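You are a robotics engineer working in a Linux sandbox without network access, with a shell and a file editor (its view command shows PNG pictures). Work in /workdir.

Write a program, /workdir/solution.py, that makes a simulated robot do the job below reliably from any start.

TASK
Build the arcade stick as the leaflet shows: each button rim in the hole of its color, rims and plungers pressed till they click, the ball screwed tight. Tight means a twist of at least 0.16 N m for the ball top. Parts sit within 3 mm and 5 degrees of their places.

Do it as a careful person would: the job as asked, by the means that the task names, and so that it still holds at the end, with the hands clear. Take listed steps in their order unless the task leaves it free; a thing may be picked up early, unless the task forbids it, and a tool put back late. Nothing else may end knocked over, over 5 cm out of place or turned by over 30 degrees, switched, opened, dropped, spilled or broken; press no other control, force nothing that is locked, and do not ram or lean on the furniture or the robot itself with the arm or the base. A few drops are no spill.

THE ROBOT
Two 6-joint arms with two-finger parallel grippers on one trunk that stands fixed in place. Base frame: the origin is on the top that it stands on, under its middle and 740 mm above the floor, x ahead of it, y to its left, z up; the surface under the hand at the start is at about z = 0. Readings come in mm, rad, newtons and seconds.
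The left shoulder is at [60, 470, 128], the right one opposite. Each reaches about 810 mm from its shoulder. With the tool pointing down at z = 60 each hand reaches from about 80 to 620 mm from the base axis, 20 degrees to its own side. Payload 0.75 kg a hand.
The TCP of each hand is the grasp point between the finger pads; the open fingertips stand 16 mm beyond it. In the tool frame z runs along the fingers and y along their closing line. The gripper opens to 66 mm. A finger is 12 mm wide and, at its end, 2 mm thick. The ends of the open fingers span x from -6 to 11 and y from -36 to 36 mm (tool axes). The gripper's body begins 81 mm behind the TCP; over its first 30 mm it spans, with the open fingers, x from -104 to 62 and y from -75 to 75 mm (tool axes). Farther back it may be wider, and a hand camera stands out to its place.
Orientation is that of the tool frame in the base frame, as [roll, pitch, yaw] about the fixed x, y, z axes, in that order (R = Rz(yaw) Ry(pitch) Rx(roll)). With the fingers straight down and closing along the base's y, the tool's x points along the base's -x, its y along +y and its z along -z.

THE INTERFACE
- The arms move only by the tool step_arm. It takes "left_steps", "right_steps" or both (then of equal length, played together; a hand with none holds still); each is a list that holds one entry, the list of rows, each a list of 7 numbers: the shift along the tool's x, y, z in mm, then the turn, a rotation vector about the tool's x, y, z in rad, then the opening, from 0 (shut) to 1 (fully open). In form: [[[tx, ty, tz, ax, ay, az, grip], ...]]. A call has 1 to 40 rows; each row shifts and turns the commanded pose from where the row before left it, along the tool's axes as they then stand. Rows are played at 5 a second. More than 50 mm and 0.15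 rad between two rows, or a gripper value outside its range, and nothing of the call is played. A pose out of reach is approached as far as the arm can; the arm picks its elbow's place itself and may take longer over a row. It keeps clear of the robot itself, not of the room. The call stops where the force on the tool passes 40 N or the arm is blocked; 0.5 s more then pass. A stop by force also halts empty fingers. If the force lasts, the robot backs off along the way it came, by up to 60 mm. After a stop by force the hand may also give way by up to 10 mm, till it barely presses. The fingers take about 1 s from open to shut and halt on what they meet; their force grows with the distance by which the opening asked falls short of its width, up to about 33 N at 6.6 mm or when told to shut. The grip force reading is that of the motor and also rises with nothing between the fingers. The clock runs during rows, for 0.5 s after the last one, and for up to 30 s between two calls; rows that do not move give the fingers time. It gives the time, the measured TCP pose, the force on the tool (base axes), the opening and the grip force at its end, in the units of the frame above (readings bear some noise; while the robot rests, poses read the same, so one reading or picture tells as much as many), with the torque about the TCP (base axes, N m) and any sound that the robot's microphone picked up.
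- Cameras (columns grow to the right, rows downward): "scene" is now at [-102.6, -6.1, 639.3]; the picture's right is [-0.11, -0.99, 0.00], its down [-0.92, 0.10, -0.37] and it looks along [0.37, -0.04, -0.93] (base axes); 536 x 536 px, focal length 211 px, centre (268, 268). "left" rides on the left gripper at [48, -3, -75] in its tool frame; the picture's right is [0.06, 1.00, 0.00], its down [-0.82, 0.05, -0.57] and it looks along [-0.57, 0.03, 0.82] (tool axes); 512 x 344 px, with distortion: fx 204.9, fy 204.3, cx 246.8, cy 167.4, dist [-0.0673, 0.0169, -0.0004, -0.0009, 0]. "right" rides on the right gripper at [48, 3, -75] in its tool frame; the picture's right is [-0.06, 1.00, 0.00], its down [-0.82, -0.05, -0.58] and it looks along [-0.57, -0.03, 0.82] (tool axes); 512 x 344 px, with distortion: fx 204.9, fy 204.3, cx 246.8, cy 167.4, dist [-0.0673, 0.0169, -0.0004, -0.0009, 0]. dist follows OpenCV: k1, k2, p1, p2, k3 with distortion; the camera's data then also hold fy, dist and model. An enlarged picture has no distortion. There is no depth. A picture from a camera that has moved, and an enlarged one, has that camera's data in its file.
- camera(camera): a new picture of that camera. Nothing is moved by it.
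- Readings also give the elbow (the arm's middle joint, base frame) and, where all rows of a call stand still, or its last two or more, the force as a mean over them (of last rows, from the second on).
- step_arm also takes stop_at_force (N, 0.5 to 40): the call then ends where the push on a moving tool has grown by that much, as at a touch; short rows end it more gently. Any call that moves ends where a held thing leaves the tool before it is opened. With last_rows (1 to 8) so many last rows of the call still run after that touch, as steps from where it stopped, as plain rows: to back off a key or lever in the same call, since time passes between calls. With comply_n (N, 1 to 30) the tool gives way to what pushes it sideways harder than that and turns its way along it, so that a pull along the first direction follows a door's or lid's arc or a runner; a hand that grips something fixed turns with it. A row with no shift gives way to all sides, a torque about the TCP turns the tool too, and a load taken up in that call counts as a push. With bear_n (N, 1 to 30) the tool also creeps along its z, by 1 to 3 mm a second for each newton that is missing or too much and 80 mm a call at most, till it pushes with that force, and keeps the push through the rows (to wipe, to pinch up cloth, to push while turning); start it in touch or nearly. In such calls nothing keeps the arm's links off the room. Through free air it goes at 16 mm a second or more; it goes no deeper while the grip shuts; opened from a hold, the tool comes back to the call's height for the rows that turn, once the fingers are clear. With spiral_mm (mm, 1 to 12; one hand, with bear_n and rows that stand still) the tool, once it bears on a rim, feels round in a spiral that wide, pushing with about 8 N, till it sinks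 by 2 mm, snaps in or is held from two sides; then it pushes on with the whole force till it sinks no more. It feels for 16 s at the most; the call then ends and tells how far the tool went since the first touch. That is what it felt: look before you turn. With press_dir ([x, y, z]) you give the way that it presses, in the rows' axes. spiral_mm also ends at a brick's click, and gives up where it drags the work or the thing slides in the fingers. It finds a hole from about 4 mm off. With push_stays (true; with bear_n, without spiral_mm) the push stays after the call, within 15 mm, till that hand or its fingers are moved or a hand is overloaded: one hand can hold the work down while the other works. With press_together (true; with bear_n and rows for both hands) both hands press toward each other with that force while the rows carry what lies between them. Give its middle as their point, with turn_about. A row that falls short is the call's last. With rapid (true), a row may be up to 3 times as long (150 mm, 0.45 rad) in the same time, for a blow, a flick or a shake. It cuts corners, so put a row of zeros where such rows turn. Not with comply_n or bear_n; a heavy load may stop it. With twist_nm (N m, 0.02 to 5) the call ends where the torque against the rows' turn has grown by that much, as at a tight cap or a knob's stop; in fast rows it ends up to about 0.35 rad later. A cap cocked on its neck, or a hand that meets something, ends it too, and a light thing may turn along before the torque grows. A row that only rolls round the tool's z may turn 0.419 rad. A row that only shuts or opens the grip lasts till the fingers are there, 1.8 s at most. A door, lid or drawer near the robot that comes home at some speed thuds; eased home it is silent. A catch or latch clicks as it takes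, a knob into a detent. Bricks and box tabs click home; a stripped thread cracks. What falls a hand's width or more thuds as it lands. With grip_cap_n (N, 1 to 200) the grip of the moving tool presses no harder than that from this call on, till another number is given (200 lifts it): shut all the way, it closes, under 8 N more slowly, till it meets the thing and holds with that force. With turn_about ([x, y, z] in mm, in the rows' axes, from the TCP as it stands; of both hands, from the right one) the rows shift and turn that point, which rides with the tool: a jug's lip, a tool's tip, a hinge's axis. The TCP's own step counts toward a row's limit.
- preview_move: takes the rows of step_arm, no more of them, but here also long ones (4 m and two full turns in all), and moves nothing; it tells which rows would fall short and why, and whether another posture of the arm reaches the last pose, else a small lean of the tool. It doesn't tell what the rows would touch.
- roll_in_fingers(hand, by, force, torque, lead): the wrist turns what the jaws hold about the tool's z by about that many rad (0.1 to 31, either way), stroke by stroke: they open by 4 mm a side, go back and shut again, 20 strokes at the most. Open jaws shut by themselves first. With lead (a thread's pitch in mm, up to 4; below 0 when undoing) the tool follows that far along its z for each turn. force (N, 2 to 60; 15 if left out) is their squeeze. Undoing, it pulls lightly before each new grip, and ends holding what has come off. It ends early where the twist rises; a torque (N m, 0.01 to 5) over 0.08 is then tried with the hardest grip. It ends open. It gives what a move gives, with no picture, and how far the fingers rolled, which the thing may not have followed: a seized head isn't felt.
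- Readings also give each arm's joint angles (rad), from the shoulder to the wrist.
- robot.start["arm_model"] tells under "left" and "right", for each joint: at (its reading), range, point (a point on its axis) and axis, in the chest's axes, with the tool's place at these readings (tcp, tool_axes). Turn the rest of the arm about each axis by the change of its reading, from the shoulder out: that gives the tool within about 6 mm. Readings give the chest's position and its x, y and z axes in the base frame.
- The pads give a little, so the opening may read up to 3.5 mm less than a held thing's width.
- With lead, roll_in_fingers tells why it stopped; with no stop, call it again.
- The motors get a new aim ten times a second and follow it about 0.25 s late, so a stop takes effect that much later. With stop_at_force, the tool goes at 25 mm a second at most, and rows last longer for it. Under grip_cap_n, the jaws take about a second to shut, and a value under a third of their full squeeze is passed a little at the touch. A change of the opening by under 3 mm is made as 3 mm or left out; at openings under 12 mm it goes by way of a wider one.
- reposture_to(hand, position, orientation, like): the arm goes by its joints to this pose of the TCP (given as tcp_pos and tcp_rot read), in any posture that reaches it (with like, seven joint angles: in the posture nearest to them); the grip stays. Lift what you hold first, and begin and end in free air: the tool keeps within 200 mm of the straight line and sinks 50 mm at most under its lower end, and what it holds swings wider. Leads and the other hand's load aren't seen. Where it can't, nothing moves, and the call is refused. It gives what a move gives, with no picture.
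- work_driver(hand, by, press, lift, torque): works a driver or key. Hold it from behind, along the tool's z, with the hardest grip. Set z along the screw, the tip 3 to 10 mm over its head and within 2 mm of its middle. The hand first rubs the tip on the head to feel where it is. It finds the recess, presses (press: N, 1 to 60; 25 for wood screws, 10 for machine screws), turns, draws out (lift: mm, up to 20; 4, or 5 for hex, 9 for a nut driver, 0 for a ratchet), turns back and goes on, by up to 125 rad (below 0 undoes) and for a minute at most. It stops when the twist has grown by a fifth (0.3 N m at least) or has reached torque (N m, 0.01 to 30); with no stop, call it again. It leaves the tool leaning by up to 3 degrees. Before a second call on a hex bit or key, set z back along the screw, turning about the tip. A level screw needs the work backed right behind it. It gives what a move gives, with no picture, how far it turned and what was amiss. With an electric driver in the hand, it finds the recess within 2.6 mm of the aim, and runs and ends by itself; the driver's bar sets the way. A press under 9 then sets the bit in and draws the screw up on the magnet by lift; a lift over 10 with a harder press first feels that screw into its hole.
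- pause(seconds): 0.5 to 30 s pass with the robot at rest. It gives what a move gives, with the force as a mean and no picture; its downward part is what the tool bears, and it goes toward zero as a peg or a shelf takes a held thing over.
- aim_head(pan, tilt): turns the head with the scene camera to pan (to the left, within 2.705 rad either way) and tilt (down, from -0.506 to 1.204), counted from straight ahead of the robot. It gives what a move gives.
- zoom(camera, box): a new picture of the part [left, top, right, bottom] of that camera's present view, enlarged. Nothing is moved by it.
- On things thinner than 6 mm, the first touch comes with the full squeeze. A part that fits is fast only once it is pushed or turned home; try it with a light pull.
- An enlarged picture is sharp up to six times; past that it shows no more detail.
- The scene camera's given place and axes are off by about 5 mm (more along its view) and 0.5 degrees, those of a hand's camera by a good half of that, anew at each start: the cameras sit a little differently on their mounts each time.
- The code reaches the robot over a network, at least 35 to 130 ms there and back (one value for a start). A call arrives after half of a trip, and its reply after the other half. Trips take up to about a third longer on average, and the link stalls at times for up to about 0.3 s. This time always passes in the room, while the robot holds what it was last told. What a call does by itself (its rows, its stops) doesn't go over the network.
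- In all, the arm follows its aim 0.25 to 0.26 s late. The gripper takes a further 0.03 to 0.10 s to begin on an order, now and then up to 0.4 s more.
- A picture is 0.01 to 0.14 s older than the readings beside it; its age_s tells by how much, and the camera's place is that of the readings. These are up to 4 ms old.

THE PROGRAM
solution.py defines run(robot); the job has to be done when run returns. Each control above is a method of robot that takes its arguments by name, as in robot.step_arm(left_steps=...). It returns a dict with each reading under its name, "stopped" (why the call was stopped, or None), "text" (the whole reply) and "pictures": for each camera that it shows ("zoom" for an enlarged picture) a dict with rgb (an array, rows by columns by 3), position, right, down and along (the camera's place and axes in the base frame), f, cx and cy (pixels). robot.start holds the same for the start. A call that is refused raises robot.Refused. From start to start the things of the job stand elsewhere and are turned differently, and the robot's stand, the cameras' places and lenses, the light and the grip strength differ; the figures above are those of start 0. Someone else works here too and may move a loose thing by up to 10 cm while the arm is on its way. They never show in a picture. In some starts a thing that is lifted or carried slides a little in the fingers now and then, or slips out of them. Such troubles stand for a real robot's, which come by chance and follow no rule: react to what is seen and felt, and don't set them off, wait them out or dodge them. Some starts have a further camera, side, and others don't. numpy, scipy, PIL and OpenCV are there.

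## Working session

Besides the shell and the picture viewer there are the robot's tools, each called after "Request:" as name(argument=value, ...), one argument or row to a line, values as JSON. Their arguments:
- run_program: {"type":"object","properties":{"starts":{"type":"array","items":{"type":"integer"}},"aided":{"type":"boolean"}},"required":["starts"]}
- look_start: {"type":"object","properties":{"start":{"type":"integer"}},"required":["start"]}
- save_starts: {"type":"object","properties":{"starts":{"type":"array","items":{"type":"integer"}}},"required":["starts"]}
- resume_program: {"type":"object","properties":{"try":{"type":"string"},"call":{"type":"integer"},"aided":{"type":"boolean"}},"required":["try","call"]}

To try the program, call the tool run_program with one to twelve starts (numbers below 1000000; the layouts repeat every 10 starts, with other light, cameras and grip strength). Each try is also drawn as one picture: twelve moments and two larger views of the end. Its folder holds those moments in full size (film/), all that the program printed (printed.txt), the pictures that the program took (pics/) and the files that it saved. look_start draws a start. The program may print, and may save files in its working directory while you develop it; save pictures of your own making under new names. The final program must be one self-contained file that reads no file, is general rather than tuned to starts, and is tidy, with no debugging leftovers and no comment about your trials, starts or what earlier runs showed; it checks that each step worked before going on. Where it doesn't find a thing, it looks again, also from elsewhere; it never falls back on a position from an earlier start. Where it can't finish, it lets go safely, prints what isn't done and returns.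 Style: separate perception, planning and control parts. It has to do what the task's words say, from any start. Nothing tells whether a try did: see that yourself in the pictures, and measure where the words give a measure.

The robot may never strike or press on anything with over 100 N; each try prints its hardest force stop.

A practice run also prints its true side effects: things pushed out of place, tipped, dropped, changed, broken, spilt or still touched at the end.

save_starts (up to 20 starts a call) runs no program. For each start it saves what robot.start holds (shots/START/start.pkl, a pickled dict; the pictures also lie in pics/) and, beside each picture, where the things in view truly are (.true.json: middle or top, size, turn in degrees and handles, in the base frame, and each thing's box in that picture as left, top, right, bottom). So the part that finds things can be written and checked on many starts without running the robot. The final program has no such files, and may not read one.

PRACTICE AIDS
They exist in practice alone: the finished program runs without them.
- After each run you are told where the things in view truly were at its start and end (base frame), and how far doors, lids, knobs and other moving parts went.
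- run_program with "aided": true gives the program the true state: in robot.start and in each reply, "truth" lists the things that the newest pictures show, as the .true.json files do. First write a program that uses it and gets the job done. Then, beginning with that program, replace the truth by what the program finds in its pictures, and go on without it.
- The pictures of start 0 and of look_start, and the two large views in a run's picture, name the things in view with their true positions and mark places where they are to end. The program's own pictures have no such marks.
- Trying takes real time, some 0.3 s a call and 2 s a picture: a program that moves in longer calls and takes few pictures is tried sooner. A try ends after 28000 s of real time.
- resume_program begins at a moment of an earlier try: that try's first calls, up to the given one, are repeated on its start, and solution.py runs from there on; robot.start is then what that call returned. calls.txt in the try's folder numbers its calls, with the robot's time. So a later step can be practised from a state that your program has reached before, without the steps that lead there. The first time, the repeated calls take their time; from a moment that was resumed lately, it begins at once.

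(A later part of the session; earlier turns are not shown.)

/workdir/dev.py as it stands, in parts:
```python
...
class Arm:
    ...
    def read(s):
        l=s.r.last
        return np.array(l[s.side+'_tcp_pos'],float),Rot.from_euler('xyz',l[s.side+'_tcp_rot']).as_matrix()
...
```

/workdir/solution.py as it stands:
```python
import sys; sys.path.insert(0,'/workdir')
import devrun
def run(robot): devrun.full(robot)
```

```bash
cd /workdir && sed -n 1080,1640p core.py
```

```text
                   for tool, reach, cost in self.shunned)

    def offset(self, tool, offsets):
        for pivot, axis, angle in reversed(list(zip(*self.joints(tool), offsets))):
            spin = turn(axis * angle)
            tool = pose(pivot - spin @ pivot, spin) @ tool
        return tool

    def slopes(self, tool, point):
        """How the turn of each joint shifts a point that rides with the tool, and turns it."""
        return np.transpose([np.r_[np.cross(axis, point - pivot), axis]
                             for pivot, axis in zip(*self.joints(tool))])

    def joint_motion(self, first, last):
        """How far each joint turns between two poses that lie close together."""
        change = difference(last, first)
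        midway = nudge(first, change / 2)
        return np.linalg.lstsq(self.slopes(midway, midway[:3, 3]), change, rcond=1e-5)[0]

    def over(self, goal, height, slant=0.12):
        """A pose above the goal and a little inward, so that shoulder and elbow only sink to it."""
        inward = unit((self.shoulder - goal[:3, 3]) * [1, 1, 0])
        return pose(height * (UP + slant * inward)) @ goal

    def onward(self, tool, goal, swing):
        """The pose nearest to the goal with shoulder and elbow not rising, and the base going on
        with its swing.  The wrist makes up for them, unless that would lean the hand much."""
        weights = np.array([6, 6, 1, 90, 90, 30])
        ways, whole = np.r_[swing, 1, 1, 0, 0, 0], self.joint_motion(tool, goal)
        bounds = np.where(ways > 0.5, -whole, -np.inf), np.where(ways < -0.5, -whole, np.inf)
        fit = lsq_linear(weights[:, None] * self.slopes(goal, apply(goal, [0, 0, 22])), np.zeros(6),
                         bounds, method="bvls")
        return self.offset(goal, fit.x) if np.linalg.norm(fit.fun) < 2.6 else goal

    def lags(self, reading, ways):
        """How far the soft joints stay behind their aims, when they move these ways (-1 to 1)."""
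        reach = np.linalg.norm((self.joints(reading)[0][3] - self.shoulder)[:2])
        sag = np.array([0, 0.58 - reach / 245, -0.42, 0, 0, 0])
        friction = np.array([0.17, 0.05 + reach / 400, 0.42, 0.15, 0.22, 0.15])
        return np.radians(sag + ways * friction)

    def pressing(self, command, point, force):
        """The command, led on so far that a point of the tool presses down with this force more."""
        levers = -self.slopes(command, apply(command, point))[2]
        return self.offset(command, force * levers / self.STIFFNESS)

    def true(self, reading):
        return self.base @ self.offset(reading, self.errors[:6])

    def reading_for(self, tool):
        return self.offset(inverse(self.base) @ tool, -self.errors[:6])

    def camera(self, tool):
        return tool @ pose(self.errors[6:9], turn(self.errors[9:12])) @ self.mount

    def calibrate(self, case, sightings):
        """Fits the errors to sightings of the case's circles; gives each one's typical miss."""
        def misses(errors):
            self.errors = errors
            return [circle_misses(inverse(case) @ self.camera(self.true(reading)), rays, owners)
                    for reading, rays, owners in sightings]

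        for soft in (20.0, 2.0, 0.3):
            self.errors = robust_fit(lambda errors: np.concatenate(misses(errors)), self.errors,
                                     self.SPREAD, soft, 1.8)
        return [float(np.median(np.abs(each))) for each in misses(self.errors)]


PINCH = np.array([4.0, 0.0, 12.0])   # where the ends of the pads hold a part, in the tool's frame
TIPS = np.array([4.0, 0.0, 16.0])


def box_points(low, high, step):
    spans = [np.linspace(a, b, int((b - a) / step) + 2) for a, b in zip(low, high)]
    return np.stack(np.meshgrid(*spans), -1).reshape(-1, 3)


def finger_points(gap):
    """Points on the fingers when they stand this far apart, in the tool's frame."""
    points = []
    for back in (0, 4, 8, 14, 20, 28, 36, 46, 58, 70, 85):
        near, far = 9 + 0.19 * back, -1 - 0.38 * back
        thick, thin = 2 + min(0.47 * back, 26), 2 + 0.11 * back
        for x, y in ((near, 0), (near, thick), (far, thin), ((near + far) / 2, (thick + thin) / 2)):
            points += [(x, sign * (gap / 2 + y), 16 - back) for sign in (-1, 1)]
    return np.array(points)


BODY_POINTS = np.vstack([box_points((-45, -75, -125), (40, 75, -81), 28),
                         box_points((-104, -25, -111), (-60, 25, -81), 28),
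                         box_points((-115, -25, -160), (-115, 25, -111), 28),
                         box_points((-35, -35, -235), (35, 35, -160), 45),
                         [(x, y, z) for x, z in ((65, -63), (78, -82), (48, -75), (60, -120))
                          for y in (-24, 0, 24)]])


CLOSE = ((2, -2), (4, -2), (8, -2))
CLEAR = ((6, 4), (16, 9), (30, 20))
WIDE = ((8, 12), (20, 24), (34, 34))


def glide(first, last, step=30.0, long_way=False):
    """Poses on the straight way to the last one, turning about the vertical as asked."""
    spin = wrap(azimuth(last[:3, 1]) - azimuth(first[:3, 1]))
    spin -= long_way * np.copysign(2 * np.pi, spin)
    tip = turn_vector(first[:3, :3].T @ turn(-UP * spin) @ last[:3, :3])
    shift = last[:3, 3] - first[:3, 3]
    count = int(max(np.linalg.norm(shift) / step, np.linalg.norm([spin, *tip]) / 0.115)) + 1
    return [pose(first[:3, 3] + share * shift,
                 turn(UP * spin * share) @ first[:3, :3] @ turn(tip * share))
            for share in np.arange(1, count + 1) / count]


def leg(arm, first, last, pivot):
    """The way to a pose on which a point of the tool's axis goes straight.  The hand turns that
    way round which spares the wrist its end."""
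    def way(long_way):
        tools = glide(first @ pose(pivot * UP), last @ pose(pivot * UP), long_way=long_way)
        return [tool @ pose(-pivot * UP) for tool in tools]

    short = way(False)
    leap = np.abs(np.diff(arm.bends(np.array([first, *short]))[3])).max()
    return short if leap < np.pi else way(True)


def plan_routes(arm, room, local, first, last):
    """The few best of several ways between two poses, the cheapest first."""
    inward = -np.sign(arm.foot[1])
    lowest = max(first[2, 3], last[2, 3])
    ways = [[first, last]]
    for height in [lowest] + [z for z in (110, 140, 175, 220) if z > lowest + 10]:
        vias = [pose(arm.foot + 310 * heading(bearing) + UP * height, facing(bearing))
                for bearing in (0.3 * inward, 0.8 * inward)]
        ways += [[first, via, last] for via in vias]
        for slant in (0.1, 0.9):
            start, end = (arm.over(tool, height - tool[2, 3], slant) for tool in (first, last))
            ways += [[first, start, *via, end, last] for via in ([], vias[:1], vias[1:])]
    routes = [np.array([tool for a, b in zip(way, way[1:]) if np.abs(a - b).max() > 1e-6
                        for tool in leg(arm, a, b, pivot) + [b]] or [last])
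              for pivot in (0, -arm.links[2]) for way in ways]

    def cost(tools):
        used = arm.usage(tools)
        excess = max(used.max() - max(1.05, arm.usage(first) + 0.02), 0)
        return np.sum(0.6 * used ** 2 + room.crowding(tools, local, WIDE) + 0.3) + BARRED * excess

    costs = np.array([cost(route) for route in routes])
    return [routes[k] for k in np.argsort(costs)[:8] if costs[k] < costs.min() + 20]


YAWS = np.arange(24) * np.pi / 12
LEANS = np.radians(np.arange(-172.5, 181, 7.5))
HOVER = 52.0
SPARE = 16.0   # by so much the open fingers stand wider than a part
BALL_GRIP = np.array([0.0, 0.0, 7.0])
BALL_GAP = 2 * BALL.radius + 12
OPEN_HAND = np.vstack([BODY_POINTS, finger_points(66)])


def in_sight(distance):
    """A point of the tool's frame that the camera sees well, at this distance."""
    return np.array([48, 0, -75]) + distance * np.array([-0.24, 0, 0.97])


def calibration_poses(arm, room, case, count):
    """Poses that look at the case from postures as unlike as can be, in order of wrist roll."""
    tools = np.concatenate([tools_at(case[:3, 3], in_sight(distance), YAWS,
                                     (-0.5, -0.25, 0.05, 0.35, 0.6)) for distance in (190, 260)])
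    tools = tools[arm.strain(tools) + room.crowding(tools, OPEN_HAND, ((38, 35),)) < 2.0]
    if len(tools) < count:
        return tools
    traits = np.column_stack(arm.bends(tools)) / [110, 0.4, 0.4, 1.2]
    chosen = [int(np.argmax(traits[:, 3]))]
    while len(chosen) < count:
        apart = np.linalg.norm(traits[:, None] - traits[chosen], axis=2).min(axis=1)
        chosen.append(int(np.argmax(apart)))
    return tools[sorted(chosen, key=lambda k: traits[k, 3])]


def search_points(bench):
    """A coarse grid over the table and the case's top, where parts may lie."""
    points = PLACES[110:440:15, 130:680:15].reshape(-1, 3)
    return points + UP * (10 + CASE_TOP * bench.on_case(points))[:, None]


def lookouts(arm, lens, room, blinds, points):
    """Poses to search from, and for each one the points that its camera has a good view of."""
    spots = [np.array([x, y, 10.0]) for x in range(40, 601, 70) for y in range(-480, 481, 80)]
    tools = np.concatenate([tools_at(spot, in_sight(255), YAWS[::3], (-0.15, 0.25))
                            for spot in spots if np.linalg.norm(spot - arm.foot) < 620])
    tools = tools[arm.strain(tools) < 2.2]
    tools = tools[room.crowding(tools, OPEN_HAND, ((36, 35),)) == 0]
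    corners = points[:, None] + circle(26, 0, 6)
    sights = []
    for tool in tools:
        lens.camera = arm.camera(tool)
        rays = lens.camera[:3, 3] - points
        clear = [blinds.gaps(points + share * rays, 0) > 0 for share in (0.06, 0.15, 0.4)]
        sights.append(lens.sees(lens.project(corners)).all(axis=1) & np.all(clear, axis=0)
                      & (unit(rays)[:, 2] > 0.7))
    return tools, np.array(sights).reshape(len(tools), len(points))


@lru_cache(None)
def grips(kind):
    """Poses of the tool in a part's frame, by lean and yaw.

    An upright hand holds the ball on the wrist's axis, so that it can turn it."""
    if kind is BALL:
        return np.array([tools_at(UP * BALL_CENTRE, [3, 0, 9] if lean else BALL_GRIP, YAWS, [lean])
                         for lean in LEANS])
    rows = []
    for lean in LEANS:
        corner = 4 * abs(np.cos(lean)) + 5 * abs(np.sin(lean))
        rows.append(tools_at(UP * (kind.hold + corner * (abs(lean) < 2.1)), PINCH, YAWS, [lean]))
    return np.array(rows)


def opening_for(kind, spare=SPARE):
    return 2 * kind.radius + spare


@dataclass
class Move:
    """One arm takes a part with one of its grips, and brings it to a goal with another yaw."""
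    part: Part
    arm: Arm
    pick: np.ndarray
    place: np.ndarray
    goal: Part
    cost: float
    final: bool = False
    spare: float = SPARE


class Planner:
    """Weighs the ways of taking hold of a part: by the joints' strain, the room around, the lean
    of the hand, and how low that brings its camera."""

    STOPOVER = 9.0

    def __init__(self, arms, bench, without=None):
        self.arms, self.bench = arms, bench
        self.room = bench.room(arms, without)
        self.clutter = bench.clutter()

    def costs(self, arm, tools, gap, hover=HOVER):
        costs = np.full(tools.shape[:-2], BARRED)
        usable = (tools[..., 2, 2] < -0.5) & (abs(tools[..., 2, 1]) < 0.55)
        costs[usable] = np.maximum(arm.strain(tools[usable]),
                                   arm.strain(raised(tools[usable], hover)))
        usable = costs < BARRED
        if usable.any():
            tools = tools[usable]
            for local, margins in ((finger_points(gap), CLOSE), (BODY_POINTS, CLEAR)):
                costs[usable] += self.room.crowding(tools, local, margins)
                costs[usable] += np.minimum(self.clutter.crowding(tools, local, margins) / 2, 10)
            costs[usable] += 11.5 * (1 + tools[:, 2, 2]) + 12 * ramp(-tools[:, 2, 0], 0.55, 0.87)
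            costs[usable] += 40 * ramp(abs(tools[:, 2, 1]), 0.14, 0.55) + arm.dislike(tools)
        return costs

    def grip_costs(self, part, spare=SPARE, hover=HOVER):
        """The cost of each grip of a part, by arm, lean and yaw."""
        tools, gap = part.frame @ grips(part.kind), opening_for(part.kind, spare)
        return np.array([self.costs(arm, tools, gap, hover) for arm in self.arms])

    def stopovers(self, part, goal, lying):
        """Ways of setting a part down on the table in between, each with a cost of its detour."""
        def detour(spot):
            return (np.linalg.norm(spot - part.middle) + np.linalg.norm(spot - goal.middle)) / 250

        poses = stances(part.kind, 0.0)[:1]
        if lying and part.kind not in (BALL, COVER):
            poses += [Part(part.kind, along_axis(UP * part.kind.radius, heading(yaw)))
                      for yaw in YAWS[::3]]
        return [(Part(part.kind, pose(spot) @ each.frame), self.STOPOVER + detour(spot))
                for spot in sorted(self.bench.free_spots(), key=detour)[:90] for each in poses]

    def next_move(self, part, step, spare):
        """The first move of the cheapest chain that brings the part to the step's place.

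        To take it, the fingers open wider than it is by spare."""
        goal = self.bench.seated(step, step.drop)
        ways = [part, part.flipped()] if part.kind.either_way and part.frame[2, 2] < 0.5 else [part]
        starts = np.array([self.grip_costs(way, spare) for way in ways])
        first = starts.min(axis=(0, 3))
        stops, tolls = [goal], np.zeros(1)
        tables = [self.grip_costs(goal, 8, step.entry - step.drop + 40)]
        if part.kind is BALL:
            tables[0][:, LEANS != 0] = BARRED
            tables[0] += self.cramp(goal)[:, None]
        if (first + tables[0].min(axis=2)).min() > first.min() + self.STOPOVER + 4:
            more = self.stopovers(part, goal, part.frame[2, 2] < 0.9)
            stops, tolls = stops + [stop for stop, _ in more], np.array([0] + [t for _, t in more])
            tables += [self.grip_costs(stop) for stop in stops[1:]]
        best = np.array(tables).min(axis=3)
        onward = np.r_[0, np.full(len(stops) - 1, np.inf)]
        for _ in range(3):
            after = (best + onward[:, None, None]).min(axis=0)
            onward[1:] = tolls[1:] + (best[1:] + after).min(axis=(1, 2), initial=np.inf)
        totals = first + best + onward[:, None, None]
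        if totals.min() >= BARRED:
            return None
        stop, arm, lean = np.unravel_index(np.argmin(totals), totals.shape)
        way, yaw = np.unravel_index(np.argmin(starts[:, arm, lean]), (len(ways), len(YAWS)))
        pick = ways[way].frame @ grips(part.kind)[lean, yaw]
        places = stops[stop].frame @ grips(part.kind)[lean]
        rolls = self.arms[arm].bends(np.array([pick, *places]))[3]
        handy = -1.5 if part.kind is BALL and stop == 0 else rolls[0]
        place = places[np.argmin(tables[stop][arm, lean] + 0.2 * abs(rolls[1:] - handy))]
        part.frame = ways[way].frame
        return Move(part, self.arms[arm], pick, place, stops[stop], totals.min(), stop == 0, spare)

    def putting_down(self, arm, held, tool):
        """A move that sets a held part on the table nearby, upright if the grip allows it."""
        part, options = Part(held.kind, tool @ held.frame), []
        for stop, toll in self.stopovers(part, part, True):
            tools = np.array([stop.frame @ pose(axes=turn(UP * yaw)) for yaw in YAWS])
            tools = tools @ inverse(held.frame)
            costs = self.costs(arm, tools, opening_for(held.kind)) + toll - 5 * stop.frame[2, 2]
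            options.append(Move(part, arm, tool, tools[np.argmin(costs)], stop, costs.min()))
        return min((move for move in options if move.cost < BARRED), key=lambda move: move.cost,
                   default=None)

    def clearing_move(self, part, spare):
        """A move that only gets a part out of a tight spot, gripped anywhere along its length."""
        kind, gap = part.kind, opening_for(part.kind, spare)
        tools = part.frame @ np.array([raised(grips(kind), -lower)
                                       for lower in np.arange(0, max(kind.hold - 1, 1), 3)])
        tools = tools.reshape(-1, 4, 4)
        arm, pick = self.cheapest([self.costs(arm, tools, gap) for arm in self.arms], tools)
        move = arm and self.putting_down(arm, Part(kind, inverse(pick) @ part.frame), pick)
        return move and replace(move, part=part, spare=spare)

    def cramp(self, ball):
        """By arm and yaw of an upright grip of the ball: a cost for how little it can roll."""
        tools = ball.frame @ grips(BALL)[LEANS == 0][0]
        arcs = np.ptp([[self.roll_range(arm, tool) for tool in tools] for arm in self.arms], axis=2)
        return 20 / (arcs + 0.1) - 3.9

    def ball_grip(self, ball):
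        """The arm and the upright pose in which its hand can best turn the ball on the shaft."""
        tools = ball.frame @ grips(BALL)[LEANS == 0][0]
        costs = [self.costs(arm, tools, BALL_GAP) + 0.2 * abs(arm.bends(tools)[3] + 1.5)
                 for arm in self.arms]
        return self.cheapest(costs + self.cramp(ball), tools)

    def cheapest(self, costs, tools):
        arm, k = np.unravel_index(np.argmin(costs), np.shape(costs))
        return (self.arms[arm], tools[k]) if np.min(costs) < BARRED else (None, None)

    def roll_range(self, arm, tool):
        """The least and the greatest angle to which the wrist can roll from a grip of the ball."""
        now = arm.bends(tool)[3]
        ends = []
        for end in (-2.5, 2.5):
            angles = np.linspace(now, end, 30)
            tools = np.array([tool @ pose(axes=turn(UP * (angle - now))) for angle in angles])
            free = np.cumprod(self.costs(arm, tools, BALL_GAP, 20) < BARRED).sum()
            ends.append(angles[max(free - 1, 0)])
        return ends

    def fingertip_press(self, top, gap, last_arm, near):
        """The arm and the pose in which its fingertips, this far apart, press best on a point."""
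        tools = np.concatenate([tools_at(top, TIPS + [4 * np.clip(lean / 0.15, -1, 1), 0, 0], YAWS,
                                         [lean]) for lean in LEANS[abs(LEANS) < 0.7]])
        costs = [self.costs(arm, tools, gap, 30) + 2 * arm.strain(tools)
                 + (0.5 * abs(arm.bends(tools)[3] - arm.bends(near)[3]) if arm is last_arm else 4)
                 for arm in self.arms]
        return self.cheapest(costs, tools)


# ----------------------------------------------------------------------------------------------
# Control
# ----------------------------------------------------------------------------------------------

class Trouble(Exception):
    """A step did not work."""


class CaseLost(Trouble):
    """The case is not where it was."""


class Stuck(Exception):
    """Trying again would not help."""


class Hand:
    """Moves one arm to true poses, and takes pictures with its camera."""

    SPAN = 66.0

    def __init__(self, robot, side):
        self.robot, self.side = robot, side
        self.arm = Arm(robot.start, side)
        self.lens = View(robot.start["pictures"][side])
        self.hide_fingers(self.lens, read_tool(robot.start, side), self.SPAN)
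        self.gap, self.snaps = self.SPAN, 0
        self.note(robot.start)
        self.command, self.adrift = self.reading, True
        self.rows = 0             # how many have been played since the command was anchored
        self.ways = np.zeros(6)   # the way in which each joint is being led
        self.trim = np.zeros(6)   # by how much more each joint lags than the arm's model tells
        self.held = None          # the part in the fingers, in the tool's frame

    def note(self, reply):
        self.reply = reply
        self.reading = read_tool(reply, self.side)
        self.width = reply[self.side + "_gripper_width"]
        self.force = np.array(reply[self.side + "_ft_force"], float)
        self.angles = list(reply[self.side + "_joint angles"])
        self.twist = -self.reading[:3, 2] @ reply[self.side + "_ft_torque"]
        self.listen(reply)

    def listen(self, reply):
        self.snaps += "snap" in reply["text"].partition("heard")[2]

    @property
    def tool(self):
        return self.arm.true(self.reading)

    @property
    def wrist(self):
        return self.arm.bends(self.tool)[3]

    @property
    def load(self):
        return Part(self.held.kind, self.tool @ self.held.frame)

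    @property
    def has_lost(self):
        return self.held is not None and self.width < 2 * self.held.kind.waist - 7

    def carrying(self, goal, near):
        """The pose, near the given one, that brings the held part to the goal."""
        axes = turn_onto(near[:3, :3] @ self.held.frame[:3, 2], goal.frame[:3, 2]) @ near[:3, :3]
        return pose(goal.frame[:3, 3] - axes @ self.held.frame[:3, 3], axes)

    def is_over(self, tool, slack):
        """Whether the held part is right over where that pose would bring it."""
        return np.linalg.norm((self.load.middle - apply(tool, self.held.middle))[:2]) < slack

    def steps(self, aims):
        """The argument that leads the command through these poses."""
        steps = [inverse(last) @ aim for last, aim in zip([self.command, *aims], aims)]
        return {self.side + "_steps": [[
            [*step[:3, 3].tolist(), *turn_vector(step[:3, :3]).tolist(), self.gap / self.SPAN]
            for step in steps]]}

    def play(self, aims, **options):
        """Leads the command through these poses; tells if it got to the end."""
        for at in range(0, len(aims), 40):
            some = aims[at:at + 40]
            self.note(self.robot.step_arm(**self.steps(some), **options))
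            self.command, self.rows = some[-1], self.rows + len(some)
            if self.reply["stopped"] or "short by" in self.reply["text"]:
                self.lose_track()
                return False
        return True

    def lose_track(self):
        self.command, self.adrift, self.trim = self.reading, True, np.zeros(6)

    def anchor(self):
        """In free air: makes the robot's commanded pose and the one kept here the same again.

        They part at a stop, and also little by little over many rows."""
        if self.adrift or self.rows > 100:
            angles = Rotation.from_matrix(self.command[:3, :3]).as_euler("xyz")
            with suppress(self.robot.Refused):
                self.note(self.robot.reposture_to(
                    hand=self.side, position=self.command[:3, 3].tolist(),
                    orientation=angles.tolist(), like=self.angles))
                self.adrift, self.rows = False, 0

    def command_for(self, reading):
        return self.arm.offset(reading, self.arm.lags(reading, self.ways) + self.trim)

    def lead(self, tools, bias=0):
        """The commands that lead the joints through these poses, each by as much as it will lag.

        Joints that turn back first take up their slack.  A bias keeps one leaning that way."""
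        last, aims = self.reading, [self.command]
        for k, tool in enumerate(tools):
            reading, before = self.arm.reading_for(tool), self.ways
            self.ways = np.clip(before + bias + self.arm.joint_motion(last, reading) / 0.001, -1, 1)
            turned = np.abs(self.ways - before) > 0.9
            self.trim = self.trim * ~turned
            for each in [last] * int(k == 0 and turned[:3].any()) + [reading]:
                aims += glide(aims[-1], self.command_for(each), 45)
            last = reading
        return aims[1:]

    def follow(self, tools):
        self.trim = np.zeros(6)
        return self.play(self.lead(tools))

    def can_follow(self, tools):
        """Whether the robot, which keeps clear of itself, would go through these poses."""
        aims = copy(self).lead(tools)
        reply = self.robot.preview_move(**self.steps(aims[::-(len(aims) // 40 + 1)][::-1]))
        self.listen(reply)
        return "fall short" not in reply["text"]

    def creep(self, goal, touching=False):
        """One short move.  What the arm falls short by goes into the trim for the next one."""
        aim = self.arm.onward(self.reading, self.arm.reading_for(goal), self.ways[0])
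        bias = 100 * self.ways if touching else np.array([0, 2, 2, 0, 0, 0])
        if not self.play(self.lead(glide(self.tool, self.arm.true(aim), 7), bias)):
            return False
        gains = np.array([0.3, 0.3, 1, 0.2, 0.2, 0.2]) if touching else 0.6
        short = gains * difference(aim, self.reading)
        self.trim = self.trim + self.arm.joint_motion(self.reading, nudge(self.reading, short))
        return True

    def approach(self, goal, heights):
        """Comes down to the goal in stages, each of which makes the next one more exact."""
        for height in heights:
            if not self.creep(self.arm.over(goal, height)):
                raise Trouble("the hand was stopped on its way down")

    def sink(self, goal, give, stride=2.5):
        """Goes down in small steps: to the goal, till something snaps, till the force is at its
        limit, or till the command lies by `give` beyond what holds the hand up.  Gives the rest."""
        beyond, snaps = 0.0, self.snaps
        for _ in range(45):
            rest = self.tool[2, 3] - goal[2, 3]
            if rest < 0.7 or self.snaps > snaps or beyond > give:
                break
            aim = raised(goal, max(rest - stride, 0))
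            if not self.creep(aim, touching=beyond > 2):
                break
            beyond = max(beyond + self.tool[2, 3] - aim[2, 3] - 0.3, 0)
        return self.tool[2, 3] - goal[2, 3]

    def push(self, stride):
        """Presses ever harder on what the fingertips touch, till it snaps or the force is high."""
        start, snaps = self.command, self.snaps
        for force in range(10, 70, stride):
            self.play([self.arm.pressing(start, TIPS, force)])
            if self.snaps > snaps or self.adrift or np.linalg.norm(self.force) > 32 + stride:
                break

    def relax(self):
        """Takes the push off what the hand touches, and lets the joints' friction hold it."""
        self.ways, self.trim = np.zeros(6), np.zeros(6)
        if not self.adrift:
            self.play(glide(self.command, self.command_for(self.reading), 20))

    def rise(self, height):
        return self.follow(glide(self.tool, raised(self.tool, height), 10))

    def set_gap(self, gap, relax=True):
        if relax:
            self.relax()
        self.gap = float(np.clip(gap, 0, self.SPAN))
        self.play([self.command])

    def holds(self, kind):
        return 2 * kind.waist - 5.5 < self.width < 2 * kind.radius + 1.5
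```

```bash
cd /workdir && sed -n 1640,2218p core.py
```

```text
        return 2 * kind.waist - 5.5 < self.width < 2 * kind.radius + 1.5

    def grip(self, kind):
        """Shuts the fingers, with more time if they need it; tells if they hold such a part."""
        self.set_gap(0)
        if not self.holds(kind):
            self.play([self.command] * 4)
        return self.holds(kind)

    def roll(self, by, pace=0.4, **options):
        """Turns the wrist alone; tells if it got to the end."""
        angles = np.linspace(0, by, int(abs(by) / pace) + 2)[1:]
        return self.play([self.command @ pose(axes=turn(UP * a)) for a in angles], **options)

    def tighten(self):
        """Turns on in small steps; tells if the twist is reached and stays."""
        for _ in range(30):
            before = self.twist
            self.roll(0.04 if before < TWIST else 0.01)
            if min(before, self.twist) > TWIST:
                return True
        return False

    @staticmethod
    def hide_fingers(view, tool, gap):
        points = finger_points(gap)
        for finger in (points[points[:, 1] > 0], points[points[:, 1] < 0]):
            view.hidden |= view.mask(view.silhouette(apply(tool, finger)), view.focal[0] / 80)

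    def look(self, points=None):
        """An enlarged picture that takes in these points, or the whole view."""
        self.lens.camera = self.arm.camera(self.tool)
        reply = self.robot.zoom(camera=self.side, box=box_around(self.lens, points))
        self.listen(reply)
        view = View(reply["pictures"]["zoom"])
        view.reading = view.camera @ inverse(self.arm.mount)
        view.camera = self.arm.camera(self.arm.true(view.reading))
        self.hide_fingers(view, self.arm.true(view.reading), max(self.width, 0.1))
        return view

    def look_at(self, point, radius):
        return self.look(point + radius * np.vstack([np.eye(3), -np.eye(3)]))


class Scout:
    """Takes the hands around the table, and finds out with their cameras what is where."""

    def __init__(self, robot):
        self.robot = robot
        self.hands = [Hand(robot, side) for side in ("left", "right")]
        self.arms = [hand.arm for hand in self.hands]
        self.bench = None

    @property
    def snaps(self):
        return sum(hand.snaps for hand in self.hands)

    def room(self):
        return self.bench.room(self.arms)

    @staticmethod
    def berth(hand):
        return pose(hand.arm.foot + [290, 0, 200], facing(0))

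    def park(self, hand):
        if np.linalg.norm(hand.tool[:3, 3] - self.berth(hand)[:3, 3]) > 40:
            self.move(hand, self.berth(hand))

    def make_way(self, hand):
        self.park(self.hands[1 - self.hands.index(hand)])

    def routes(self, hand, goal):
        hand.anchor()
        local = [BODY_POINTS, finger_points(max(hand.gap, hand.width))]
        local += [hand.held.points[::3]] if hand.held else []
        return plan_routes(hand.arm, self.room(), np.vstack(local), hand.tool, goal)

    def move(self, hand, goal):
        routes = self.routes(hand, goal)
        if not hand.follow(next(filter(hand.can_follow, routes), routes[0])):
            raise Trouble(f"the {hand.side} hand did not get to its goal")

    def travel(self, hand, goal):
        """Moves a hand through free air, with the other one out of its way."""
        self.make_way(hand)
        self.move(hand, goal)

    def reaches(self, hand, tool):
        """Whether the robot would let a hand come down to a pose, and a little farther inward."""
        self.make_way(hand)
        hover = hand.arm.over(tool, HOVER)
        down = [tool, *(hand.arm.over(each, 1, slant=4) for each in (tool, hover))]
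        return any(hand.can_follow([*route, *down]) for route in self.routes(hand, hover)[:3])

    def spot_case(self):
        """Roughly where the case stands, as the head sees it with both hands out of the way."""
        reply = self.robot.camera(camera="scene")
        self.hands[0].listen(reply)
        view = View(reply["pictures"]["scene"])
        return search_case(view, (270, 0), 260, np.radians(np.arange(0, 360, 2)))[0]

    def sight_case(self, hand, tool, case, margin):
        """A view of the whole case, its pose in that view, and whether the two fit well."""
        self.travel(hand, tool)
        hand.play([hand.command] * 2)
        view = hand.look(case_corners(case, margin))
        yaws = azimuth(case[:3, 0]) + np.radians(np.arange(-10, 11, 2))
        seen, _ = search_case(view, case[:2, 3], 60, yaws)
        seen, count = fit_case(view, seen, [15] * 3 + [0.08] * 3, (6, 5, 4, 3, 2, 1.5, 1, 1))
        return view, seen, count > 120

    def calibrate(self, hand):
        """Looks at the case from several postures, and fits the arm's errors to what it sees."""
        case, sightings, misses = self.bench.case, [], []
        hand.arm.errors = 0 * hand.arm.errors
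        for tool in calibration_poses(hand.arm, self.room(), case, 8):
            view, seen, good = self.sight_case(hand, tool, case, 10 if len(sightings) < 2 else -10)
            if good:
                pixels, owners = trace_circles(view, seen, 1.0)
                sightings.append((view.reading, view.rays(pixels) @ view.camera[:3, :3], owners))
                misses = hand.arm.calibrate(case, sightings)
        if len(misses) < 4 or max(misses) > 0.6:
            raise Trouble(f"the {hand.side} hand's views of the case do not agree")

    def get_bearings(self):
        """Finds the case, and calibrates both arms on it."""
        if self.bench:
            self.clear_view()
        self.bench = Bench(self.spot_case())
        for hand in self.hands:
            self.calibrate(hand)
        if self.case_has_moved():
            raise Trouble("the case was moved")

    def clear_view(self):
        for hand in self.hands:
            self.park(hand)

    def case_has_moved(self):
        """Whether the head sees the case elsewhere than it is thought to be; then notes where."""
        self.clear_view()
        case = self.spot_case()
        moved = np.abs(case_corners(case) - case_corners(self.bench.case)).max() > 12
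        if moved:
            self.bench.case = case
        return moved

    def refind_case(self):
        """Looks for the case anew: with the head, then with a hand."""
        self.case_has_moved()
        case = self.bench.case
        for hand in sorted(self.hands, key=lambda hand: abs(hand.arm.foot[1] - case[1, 3])):
            for tool in calibration_poses(hand.arm, self.room(), case, 3):
                _, seen, good = self.sight_case(hand, tool, case, 10)
                if good:
                    return self.bench.move_case(seen)
        raise Trouble("the case was not found")

    def inspect(self, hand, kinds, point, radius, hunch=None):
        """The part of one of these kinds that a close look shows at a point, if any."""
        view, level = hand.look_at(point, radius), self.bench.level_under(point)
        view.case = self.bench.case if level else None
        return recognize(view, kinds, point, level, hunch)

    def scan(self, hand, colors, with_top):
        """One look around: a closer look at each patch that may be a part, and the bare table."""
        view = hand.look()
        view.case = self.bench.case if with_top else None
        for color in colors:
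            kinds = [kind for kind in KINDS if kind.color == color]
            for point in self.bench.suspects(view, color):
                part = self.inspect(hand, kinds, point, 34)
                if part:
                    self.bench.add(part)
        self.bench.take_in(view)

    def search(self, weigh, found, least, with_top=False):
        """Looks around from the poses that show most of what is still wanted, till found() or till
        no pose shows as much as `least`.  weigh(points) tells how much each is wanted at first."""
        points, room = search_points(self.bench), self.room()
        blinds = self.bench.room(self.arms, guess=False)
        wanted = weigh(points)
        options = [(hand, *lookouts(hand.arm, hand.lens, room, blinds, points))
                   for hand in self.hands]
        last = self.hands[1]
        while not found():
            choices = []
            for hand, tools, sights in options:
                away = np.linalg.norm(tools[:, :3, 3] - hand.tool[:3, 3], axis=1)
                worth = (sights @ wanted) / (1 + away / 900 + 0.7 * (hand is not last))
                k = np.argmax(worth)
                choices.append((worth[k], hand, tools[k], sights[k]))
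            worth, last, tool, sight = max(choices, key=lambda choice: choice[0])
            if worth < least:
                return False
            wanted = np.where(sight, 0.08 * wanted, wanted)
            last.gap = last.SPAN
            self.travel(last, tool)
            last.play([last.command])
            missing = {kind.color for kind in self.bench.missing()}
            self.scan(last, [color for color in SEARCH_ORDER if color in missing], with_top)
        return True

    def hunt(self, kind, near):
        """Looks for a lost part, also on the case, beginning around the place where it may be.

        If that fails, it may have been mistaken for another: then all are looked for anew."""
        def weigh(points):
            return 0.02 + np.exp(-np.sum((points - near)[:, :2] ** 2, axis=1) / 130 ** 2)

        if not self.search(weigh, lambda: kind not in self.bench.missing(), 0.05, with_top=True):
            self.bench.loose = []
            self.search(weigh, lambda: not self.bench.missing(), 0.05)

    def see_case(self, hand, point, radius):
        """A close view around a point, and the case in it.  The bench follows where that moves."""
        view = hand.look_at(point, radius)
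        if hand.held:
            view.hidden |= view.mask(view.silhouette(hand.load.points))
        spread = (3, 3, 1.5, 0.008, 0.008, 0.02)
        case, count = fit_case(view, self.bench.case, spread, (4.5, 3, 2, 1))
        if count < np.clip(0.42 * count_in_sight(view, case), 14, 70):
            raise CaseLost("the case is not where it was")
        self.bench.move_case(case)
        return view, case

    def survey(self):
        bench = self.bench
        self.search(lambda points: 1.0 - bench.on_case(points), lambda: False, 9)
        bench.place_leaflet()
        self.search(lambda points: 1.0 - bench.on_case(points) - 0.9 * bench.is_bare(points),
                    lambda: not bench.missing(), 0.5)


class Job:
    """Works through the steps of the leaflet."""

    # Where a part is tried if it does not go in: off the aim along the hand's view, and sideways.
    TRIES = ((0, 0), (1.3, 0), (-1.3, 0), (0, 1.2), (0, -1.2))

    def __init__(self, robot):
        self.robot = robot
        self.scout = Scout(robot)
        self.last_seen = np.array([250.0, 0.0, 0.0])
        self.placed_by = None   # the hand that has put the present part in its place, still loose
        self.snaps = 0          # how many had been heard before that
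        self.presses = 0        # how often the part has been pressed since

    @property
    def bench(self):
        return self.scout.bench

    def hand_of(self, arm):
        return self.scout.hands[self.scout.arms.index(arm)]

    def planner(self, without=None):
        return Planner(self.scout.arms, self.bench, without)

    def best_move(self, parts, step):
        for clearing, spare in ((False, SPARE), (False, 7), (True, 10), (True, 4)):
            moves = [self.planner(part).clearing_move(part, spare) if clearing
                     else self.planner(part).next_move(part, step, spare) for part in parts]
            if any(moves):
                return min(filter(None, moves), key=lambda move: move.cost)
        self.bench.loose = [part for part in self.bench.loose if part not in parts]
        self.bench.useless += parts
        raise Trouble(f"no hand can bring the {step.kind.name} to its place")

    def choose(self, step):
        """The best first move that the robot allows, among the parts that would do for a step."""
        if step.kind in self.bench.missing():
            self.scout.hunt(step.kind, self.last_seen)
        parts = [part for part in self.bench.loose if part.kind is step.kind]
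        if not parts:
            raise Stuck(f"no {step.kind.name} was found that a hand can use")
        for _ in range(20):
            move = self.best_move(parts, step)
            hand, tools = self.hand_of(move.arm), (move.pick, move.place)
            hand.set_gap(opening_for(step.kind, move.spare), relax=False)
            barred = [tool for tool in tools if not self.scout.reaches(hand, tool)]
            if not barred:
                return move
            for tool in barred:
                move.arm.shunned += [(tool, 15, BARRED), (tool, 45, 1)]
        raise Trouble(f"the robot is in its own way at the {step.kind.name}")

    def pick(self, hand, move):
        """Looks at a part from close by, and takes it; False if it lies otherwise than planned."""
        part, kind = move.part, move.part.kind
        self.scout.travel(hand, hand.arm.over(move.pick, HOVER))
        hand.approach(move.pick, [HOVER - 12])
        seen = self.scout.inspect(hand, [kind], part.middle, kind.radius + 18, part)
        self.bench.loose.remove(part)
        self.last_seen = part.middle
        if seen is None or seen.kind is not kind:
            raise Trouble(f"the {kind.name} is not where it was")
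        if (np.linalg.norm(seen.middle - part.middle) > 12
                or seen.frame[:3, 2] @ part.frame[:3, 2] < 0.95):
            self.bench.add(seen)
            return False
        spin = turn_onto(part.frame[:3, 2], seen.frame[:3, 2])
        grip = pose(seen.middle - spin @ part.middle, spin) @ move.pick
        hand.approach(grip, (26, 14, 6, 0))
        if not hand.grip(kind):
            raise Trouble(f"the fingers missed the {kind.name}")
        frame = inverse(hand.tool) @ seen.frame
        hand.held = Part(kind, along_axis(frame[:3, 3] * [1, 0, 1], frame[:3, 2] * [1, 0, 1]))
        hand.rise(HOVER)
        return True

    def see_held(self, hand):
        """Measures how the part sits in the fingers."""
        kind, tool, load = hand.held.kind, hand.tool, hand.load
        if hand.has_lost:
            raise Trouble(f"the {kind.name} slipped out")
        view = hand.look_at(load.middle, kind.radius + 12)
        x, y, z = tool[:3, :3].T
        fits = []
        for slid in (1, 2.5, 5):
            freedom = freedom_of(load, [2 * slid * x, 0.8 * y, 1.5 * slid * z],
                                 [0.05 * slid * y] * (kind is not BALL), apply(tool, PINCH))
            fits.append(fit_part(view, load, freedom, 1 + 3 * slid))
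            if fits[-1][1] > 0.8:
                break
        part, share = max(fits, key=lambda fit: fit[1])
        if share > 0.7:
            hand.held = Part(kind, inverse(tool) @ part.frame)
        return share > 0.7

    def see_placed(self, hand, step):
        """The case, and how high above its seat the step's part is seen in it, if at all."""
        view, case = self.scout.see_case(hand, self.bench.seated(step, 10).middle, 50)
        guess = self.bench.seated(step, step.drop / 2, case)
        part, share = fit_part(view, guess, freedom_of(guess, np.diag([0.4, 0.4, 4]), [], UP), 5)
        height = apply(inverse(case), part.frame[:3, 3])[2] - step.seat[2]
        return case, height if share > 0.5 else None

    def line_up(self, hand, step, near, off):
        """Brings the held part down to just over its place; gives the pose that would seat it.

        A hand that leans much aims a little short, as its wrist gives way at the touch."""
        side, level = unit(near[:3, 1] * [1, 1, 0]), near[:3, 2] * [1, 1, 0]
        short = 1.2 * ramp(np.linalg.norm(level), 0.6, 0.78) * level
        shift = pose(off[0] * np.cross(side, UP) + off[1] * side - short)
        for heights in ((16, 8), (4, 1.5)):
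            if not self.see_held(hand):
                raise Trouble(f"the {step.kind.name} is not seen well in the fingers")
            mouth = self.bench.seated(step, step.entry).frame[:3, 3]
            _, case = self.scout.see_case(hand, mouth, 60)
            entry = shift @ hand.carrying(self.bench.seated(step, step.entry, case), near)
            if entry[:3, 2] @ near[:3, 2] < 0.96:
                raise Trouble(f"the {step.kind.name} has tipped in the fingers")
            hand.approach(entry, heights)
        return raised(entry, -step.entry)

    def insert(self, hand, step, move):
        """Leads the held part into its place, as far as it goes with little force."""
        hover = step.entry - step.drop + 42
        self.scout.travel(hand, hand.arm.over(move.place, hover))
        for off in self.TRIES:
            hand.approach(move.place, [hover - 14])
            seat = self.line_up(hand, step, move.place, off)
            if step.kind is BALL:
                if hand.sink(seat, 4) < step.drop + 1.3:
                    return
            elif hand.sink(raised(seat, step.entry - 7), 10) < 2 and hand.is_over(seat, 5):
                hand.sink(raised(seat, step.drop), 6, stride=max(3, (step.entry - 7) / 6))
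                return
            hand.relax()
            hand.rise(move.place[2, 3] + hover - hand.tool[2, 3])
            hand.anchor()
        raise Trouble(f"the {step.kind.name} does not go into its place")

    def release(self, hand, spare):
        part = hand.load
        hand.set_gap(opening_for(part.kind, spare))
        hand.held = None
        self.last_seen = part.middle
        hand.rise(HOVER)
        return part

    def set_down(self, hand, move):
        self.scout.travel(hand, hand.arm.over(move.place, HOVER))
        self.see_held(hand)
        tool = hand.carrying(move.goal, move.place)
        hand.approach(tool, (36, 20, 10, 4))
        hand.sink(raised(tool, -8), 3.5)
        self.bench.add(self.release(hand, SPARE))

    def put_in(self, hand, step, move):
        self.insert(hand, step, move)
        self.placed_by = hand
        if step.kind is BALL:
            hand.held = None
        else:
            self.release(hand, 8)

    def place(self, step):
        """Makes one move with a part for the step.  If it fails, the next one is to differ."""
        move = self.choose(step)
        hand = self.hand_of(move.arm)
        self.snaps, self.presses = self.scout.snaps, 0
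        try:
            if self.pick(hand, move):
                if move.final:
                    self.put_in(hand, step, move)
                else:
                    self.set_down(hand, move)
        except Trouble:
            move.arm.shunned += [(move.pick, 45, 6), (move.place, 45, 3)]
            raise

    def gone(self, step):
        self.placed_by = None
        return Trouble(f"the {step.kind.name} is not in its place")

    def press(self, step):
        """Presses with the fingertips on a part that sits in its place, till it clicks."""
        gap = 0 if step.kind.band else 2 * step.kind.radius - 7.5
        top = self.bench.seated(step, step.kind.height).frame[:3, 3]
        last = self.placed_by
        arm, tool = self.planner().fingertip_press(top, gap, last.arm, last.tool)
        if arm is None:
            raise Stuck(f"the fingertips do not reach the {step.kind.name}")
        hand = self.hand_of(arm)
        hand.gap = gap
        self.scout.travel(hand, hand.arm.over(tool, 38))
        hand.approach(tool, [26])
        _, case = self.scout.see_case(hand, top, 55)
        tool = pose(self.bench.seated(step, step.kind.height, case).frame[:3, 3] - top) @ tool
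        hand.approach(tool, (14, 8, 4))
        met = hand.sink(raised(tool, -8), 2.5, stride=3) > 2
        if met and self.scout.snaps == self.snaps:
            hand.push(5 * int(np.clip(self.presses, 1, 3)))
            self.presses += 1
        hand.relax()
        hand.rise(40)
        if self.scout.snaps == self.snaps:
            there = met and self.presses < 7
            raise Trouble(f"the {step.kind.name} did not click") if there else self.gone(step)

    def check_on_shaft(self, step):
        """Makes sure that a part lies around the shaft: with a second look, if need be."""
        hand = self.placed_by
        near = np.linalg.norm(hand.tool[:2, 3] - self.bench.seated(step).middle[:2]) < 60
        if not near or self.see_placed(hand, step)[1] is None:
            if self.see_placed(self.go_over_shaft(), step)[1] is None:
                raise self.gone(step)

    def go_over_shaft(self):
        arm, tool = self.planner().ball_grip(self.bench.seated(STEPS[-1], STEPS[-1].drop))
        if arm is None:
            raise Stuck("no hand gets over the shaft")
        hand = self.placed_by = self.hand_of(arm)
        hand.gap = BALL_GAP
        self.scout.travel(hand, hand.arm.over(tool, HOVER))
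        hand.approach(tool, [24])
        return hand

    def grip_ball(self, hand, step):
        """From above, takes hold of the ball on the shaft; tells if it is seen to be high up."""
        hand.anchor()
        case, height = self.see_placed(hand, step)
        ball = self.bench.seated(step, step.drop / 2 if height is None else height, case)
        axes = turn_onto(hand.tool[:3, 2], -case[:3, 2]) @ hand.tool[:3, :3]
        centre = apply(ball.frame, UP * BALL_CENTRE)
        hand.approach(pose(centre - axes @ BALL_GRIP, axes), (12, 5, 0))
        if not hand.grip(BALL):
            raise self.gone(step) if height is None else Trouble("the fingers missed the ball")
        return height is not None and height > 3.5

    def screw(self, step):
        """Turns the ball down its thread stroke by stroke, and then tight."""
        hand = self.placed_by
        if hand.gap > 0 or not hand.holds(BALL):
            hand = self.go_over_shaft()
            self.grip_ball(hand, step)
        low, high = self.planner().roll_range(hand.arm, hand.tool)
        for _ in range(int(75 / max(high - low, 1))):
            stopped = not hand.roll(high - hand.wrist, 0.2, twist_nm=0.12)
            hand.set_gap(BALL_GAP)
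            hand.roll(low - hand.wrist)
            hand.rise(24)
            high_up = self.grip_ball(hand, step)
            if stopped and not high_up and hand.tighten():
                hand.set_gap(BALL_GAP, relax=False)
                hand.rise(30)
                return
        raise Trouble("the ball does not get tight")

    def secure(self, step):
        """Makes a part fast that is in its place, and sure of that."""
        if step.kind is BALL:
            self.screw(step)
        elif step.where == "on the shaft":
            self.check_on_shaft(step)
        elif self.scout.snaps == self.snaps:
            self.press(step)

    def note_slip(self, hand):
        """The held part is gone.  If that was right over its place, it may have fallen in."""
        self.last_seen, hand.held = hand.load.middle, None
        place = self.bench.seated(STEPS[len(self.bench.done)]).middle
        if np.linalg.norm((self.last_seen - place)[:2]) < 12:
            self.placed_by = hand

    def free_hands(self):
        """Takes the hands up from what they touch."""
        for hand in self.scout.hands:
            hand.play([hand.command] * 2)
            if hand.has_lost:
                self.note_slip(hand)
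            if not hand.held and hand.gap < hand.width - 2:
                hand.set_gap(hand.width + 12)
            if hand.tool[2, 3] < 135:
                hand.relax()
                hand.rise(min(150 - hand.tool[2, 3], HOVER))

    def put_down_all(self):
        for hand in filter(lambda hand: hand.held, self.scout.hands):
            move = self.planner().putting_down(hand.arm, hand.held, hand.tool)
            if move is None:
                raise Stuck(f"there is no place to put the {hand.held.kind.name} down")
            self.set_down(hand, move)

    def do(self, step):
        trouble = None
        for arm in self.scout.arms:
            arm.shunned = []
        for _ in range(14):
            try:
                if trouble:
                    self.free_hands()
                    if isinstance(trouble, CaseLost):
                        self.scout.refind_case()
                    self.put_down_all()
                    trouble = None
                if not self.placed_by:
                    self.place(step)
                if self.placed_by:
                    self.secure(step)
                    self.bench.done.append(step)
                    self.placed_by = None
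                    return
            except (Trouble, self.robot.Refused) as error:
                trouble = error
                print(f"{step}: {trouble}")
        raise Stuck("too many tries")

    def work(self):
        for tries_left in (3, 2, 1, 0):
            try:
                self.scout.get_bearings()
                self.scout.survey()
                break
            except (Trouble, self.robot.Refused) as trouble:
                print(f"Looking around: {trouble}")
                if not tries_left:
                    raise Stuck("the table could not be surveyed") from trouble
        for step in STEPS:
            self.do(step)
            print(f"{step}: done")

    def leave(self):
        """Lets go of all, and takes the hands away from the work."""
        for act in (self.free_hands, self.put_down_all, self.scout.clear_view):
            with suppress(Trouble, Stuck, self.robot.Refused):
                act()


def run(robot):
    job = Job(robot)
    try:
        job.work()
    except Stuck as reason:
        done = job.bench.done if job.bench else []
        print(f"Stopped: {reason}.  Not done:")
        print("\n".join(f"  {step}" for step in STEPS if step not in done))
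    job.leave()
```

```bash
cd /workdir && cp core.py solution.py && cp core.py old/core_051.py && cp -r src old/src_051 && python3 -c "import ast;ast.parse(open('solution.py').read())" && grep -nE "open\(|import |pickle|truth" solution.py; python3 -m pyflakes solution.py 2>&1 | head
```

```text
7:from contextlib import suppress
8:from copy import copy
9:from dataclasses import dataclass, replace
10:from functools import lru_cache
12:import cv2
13:import numpy as np
14:from scipy.ndimage import grey_dilation, maximum_filter1d
15:from scipy.optimize import lsq_linear
16:from scipy.spatial.transform import Rotation
python3.13: No module named pyflakes
```

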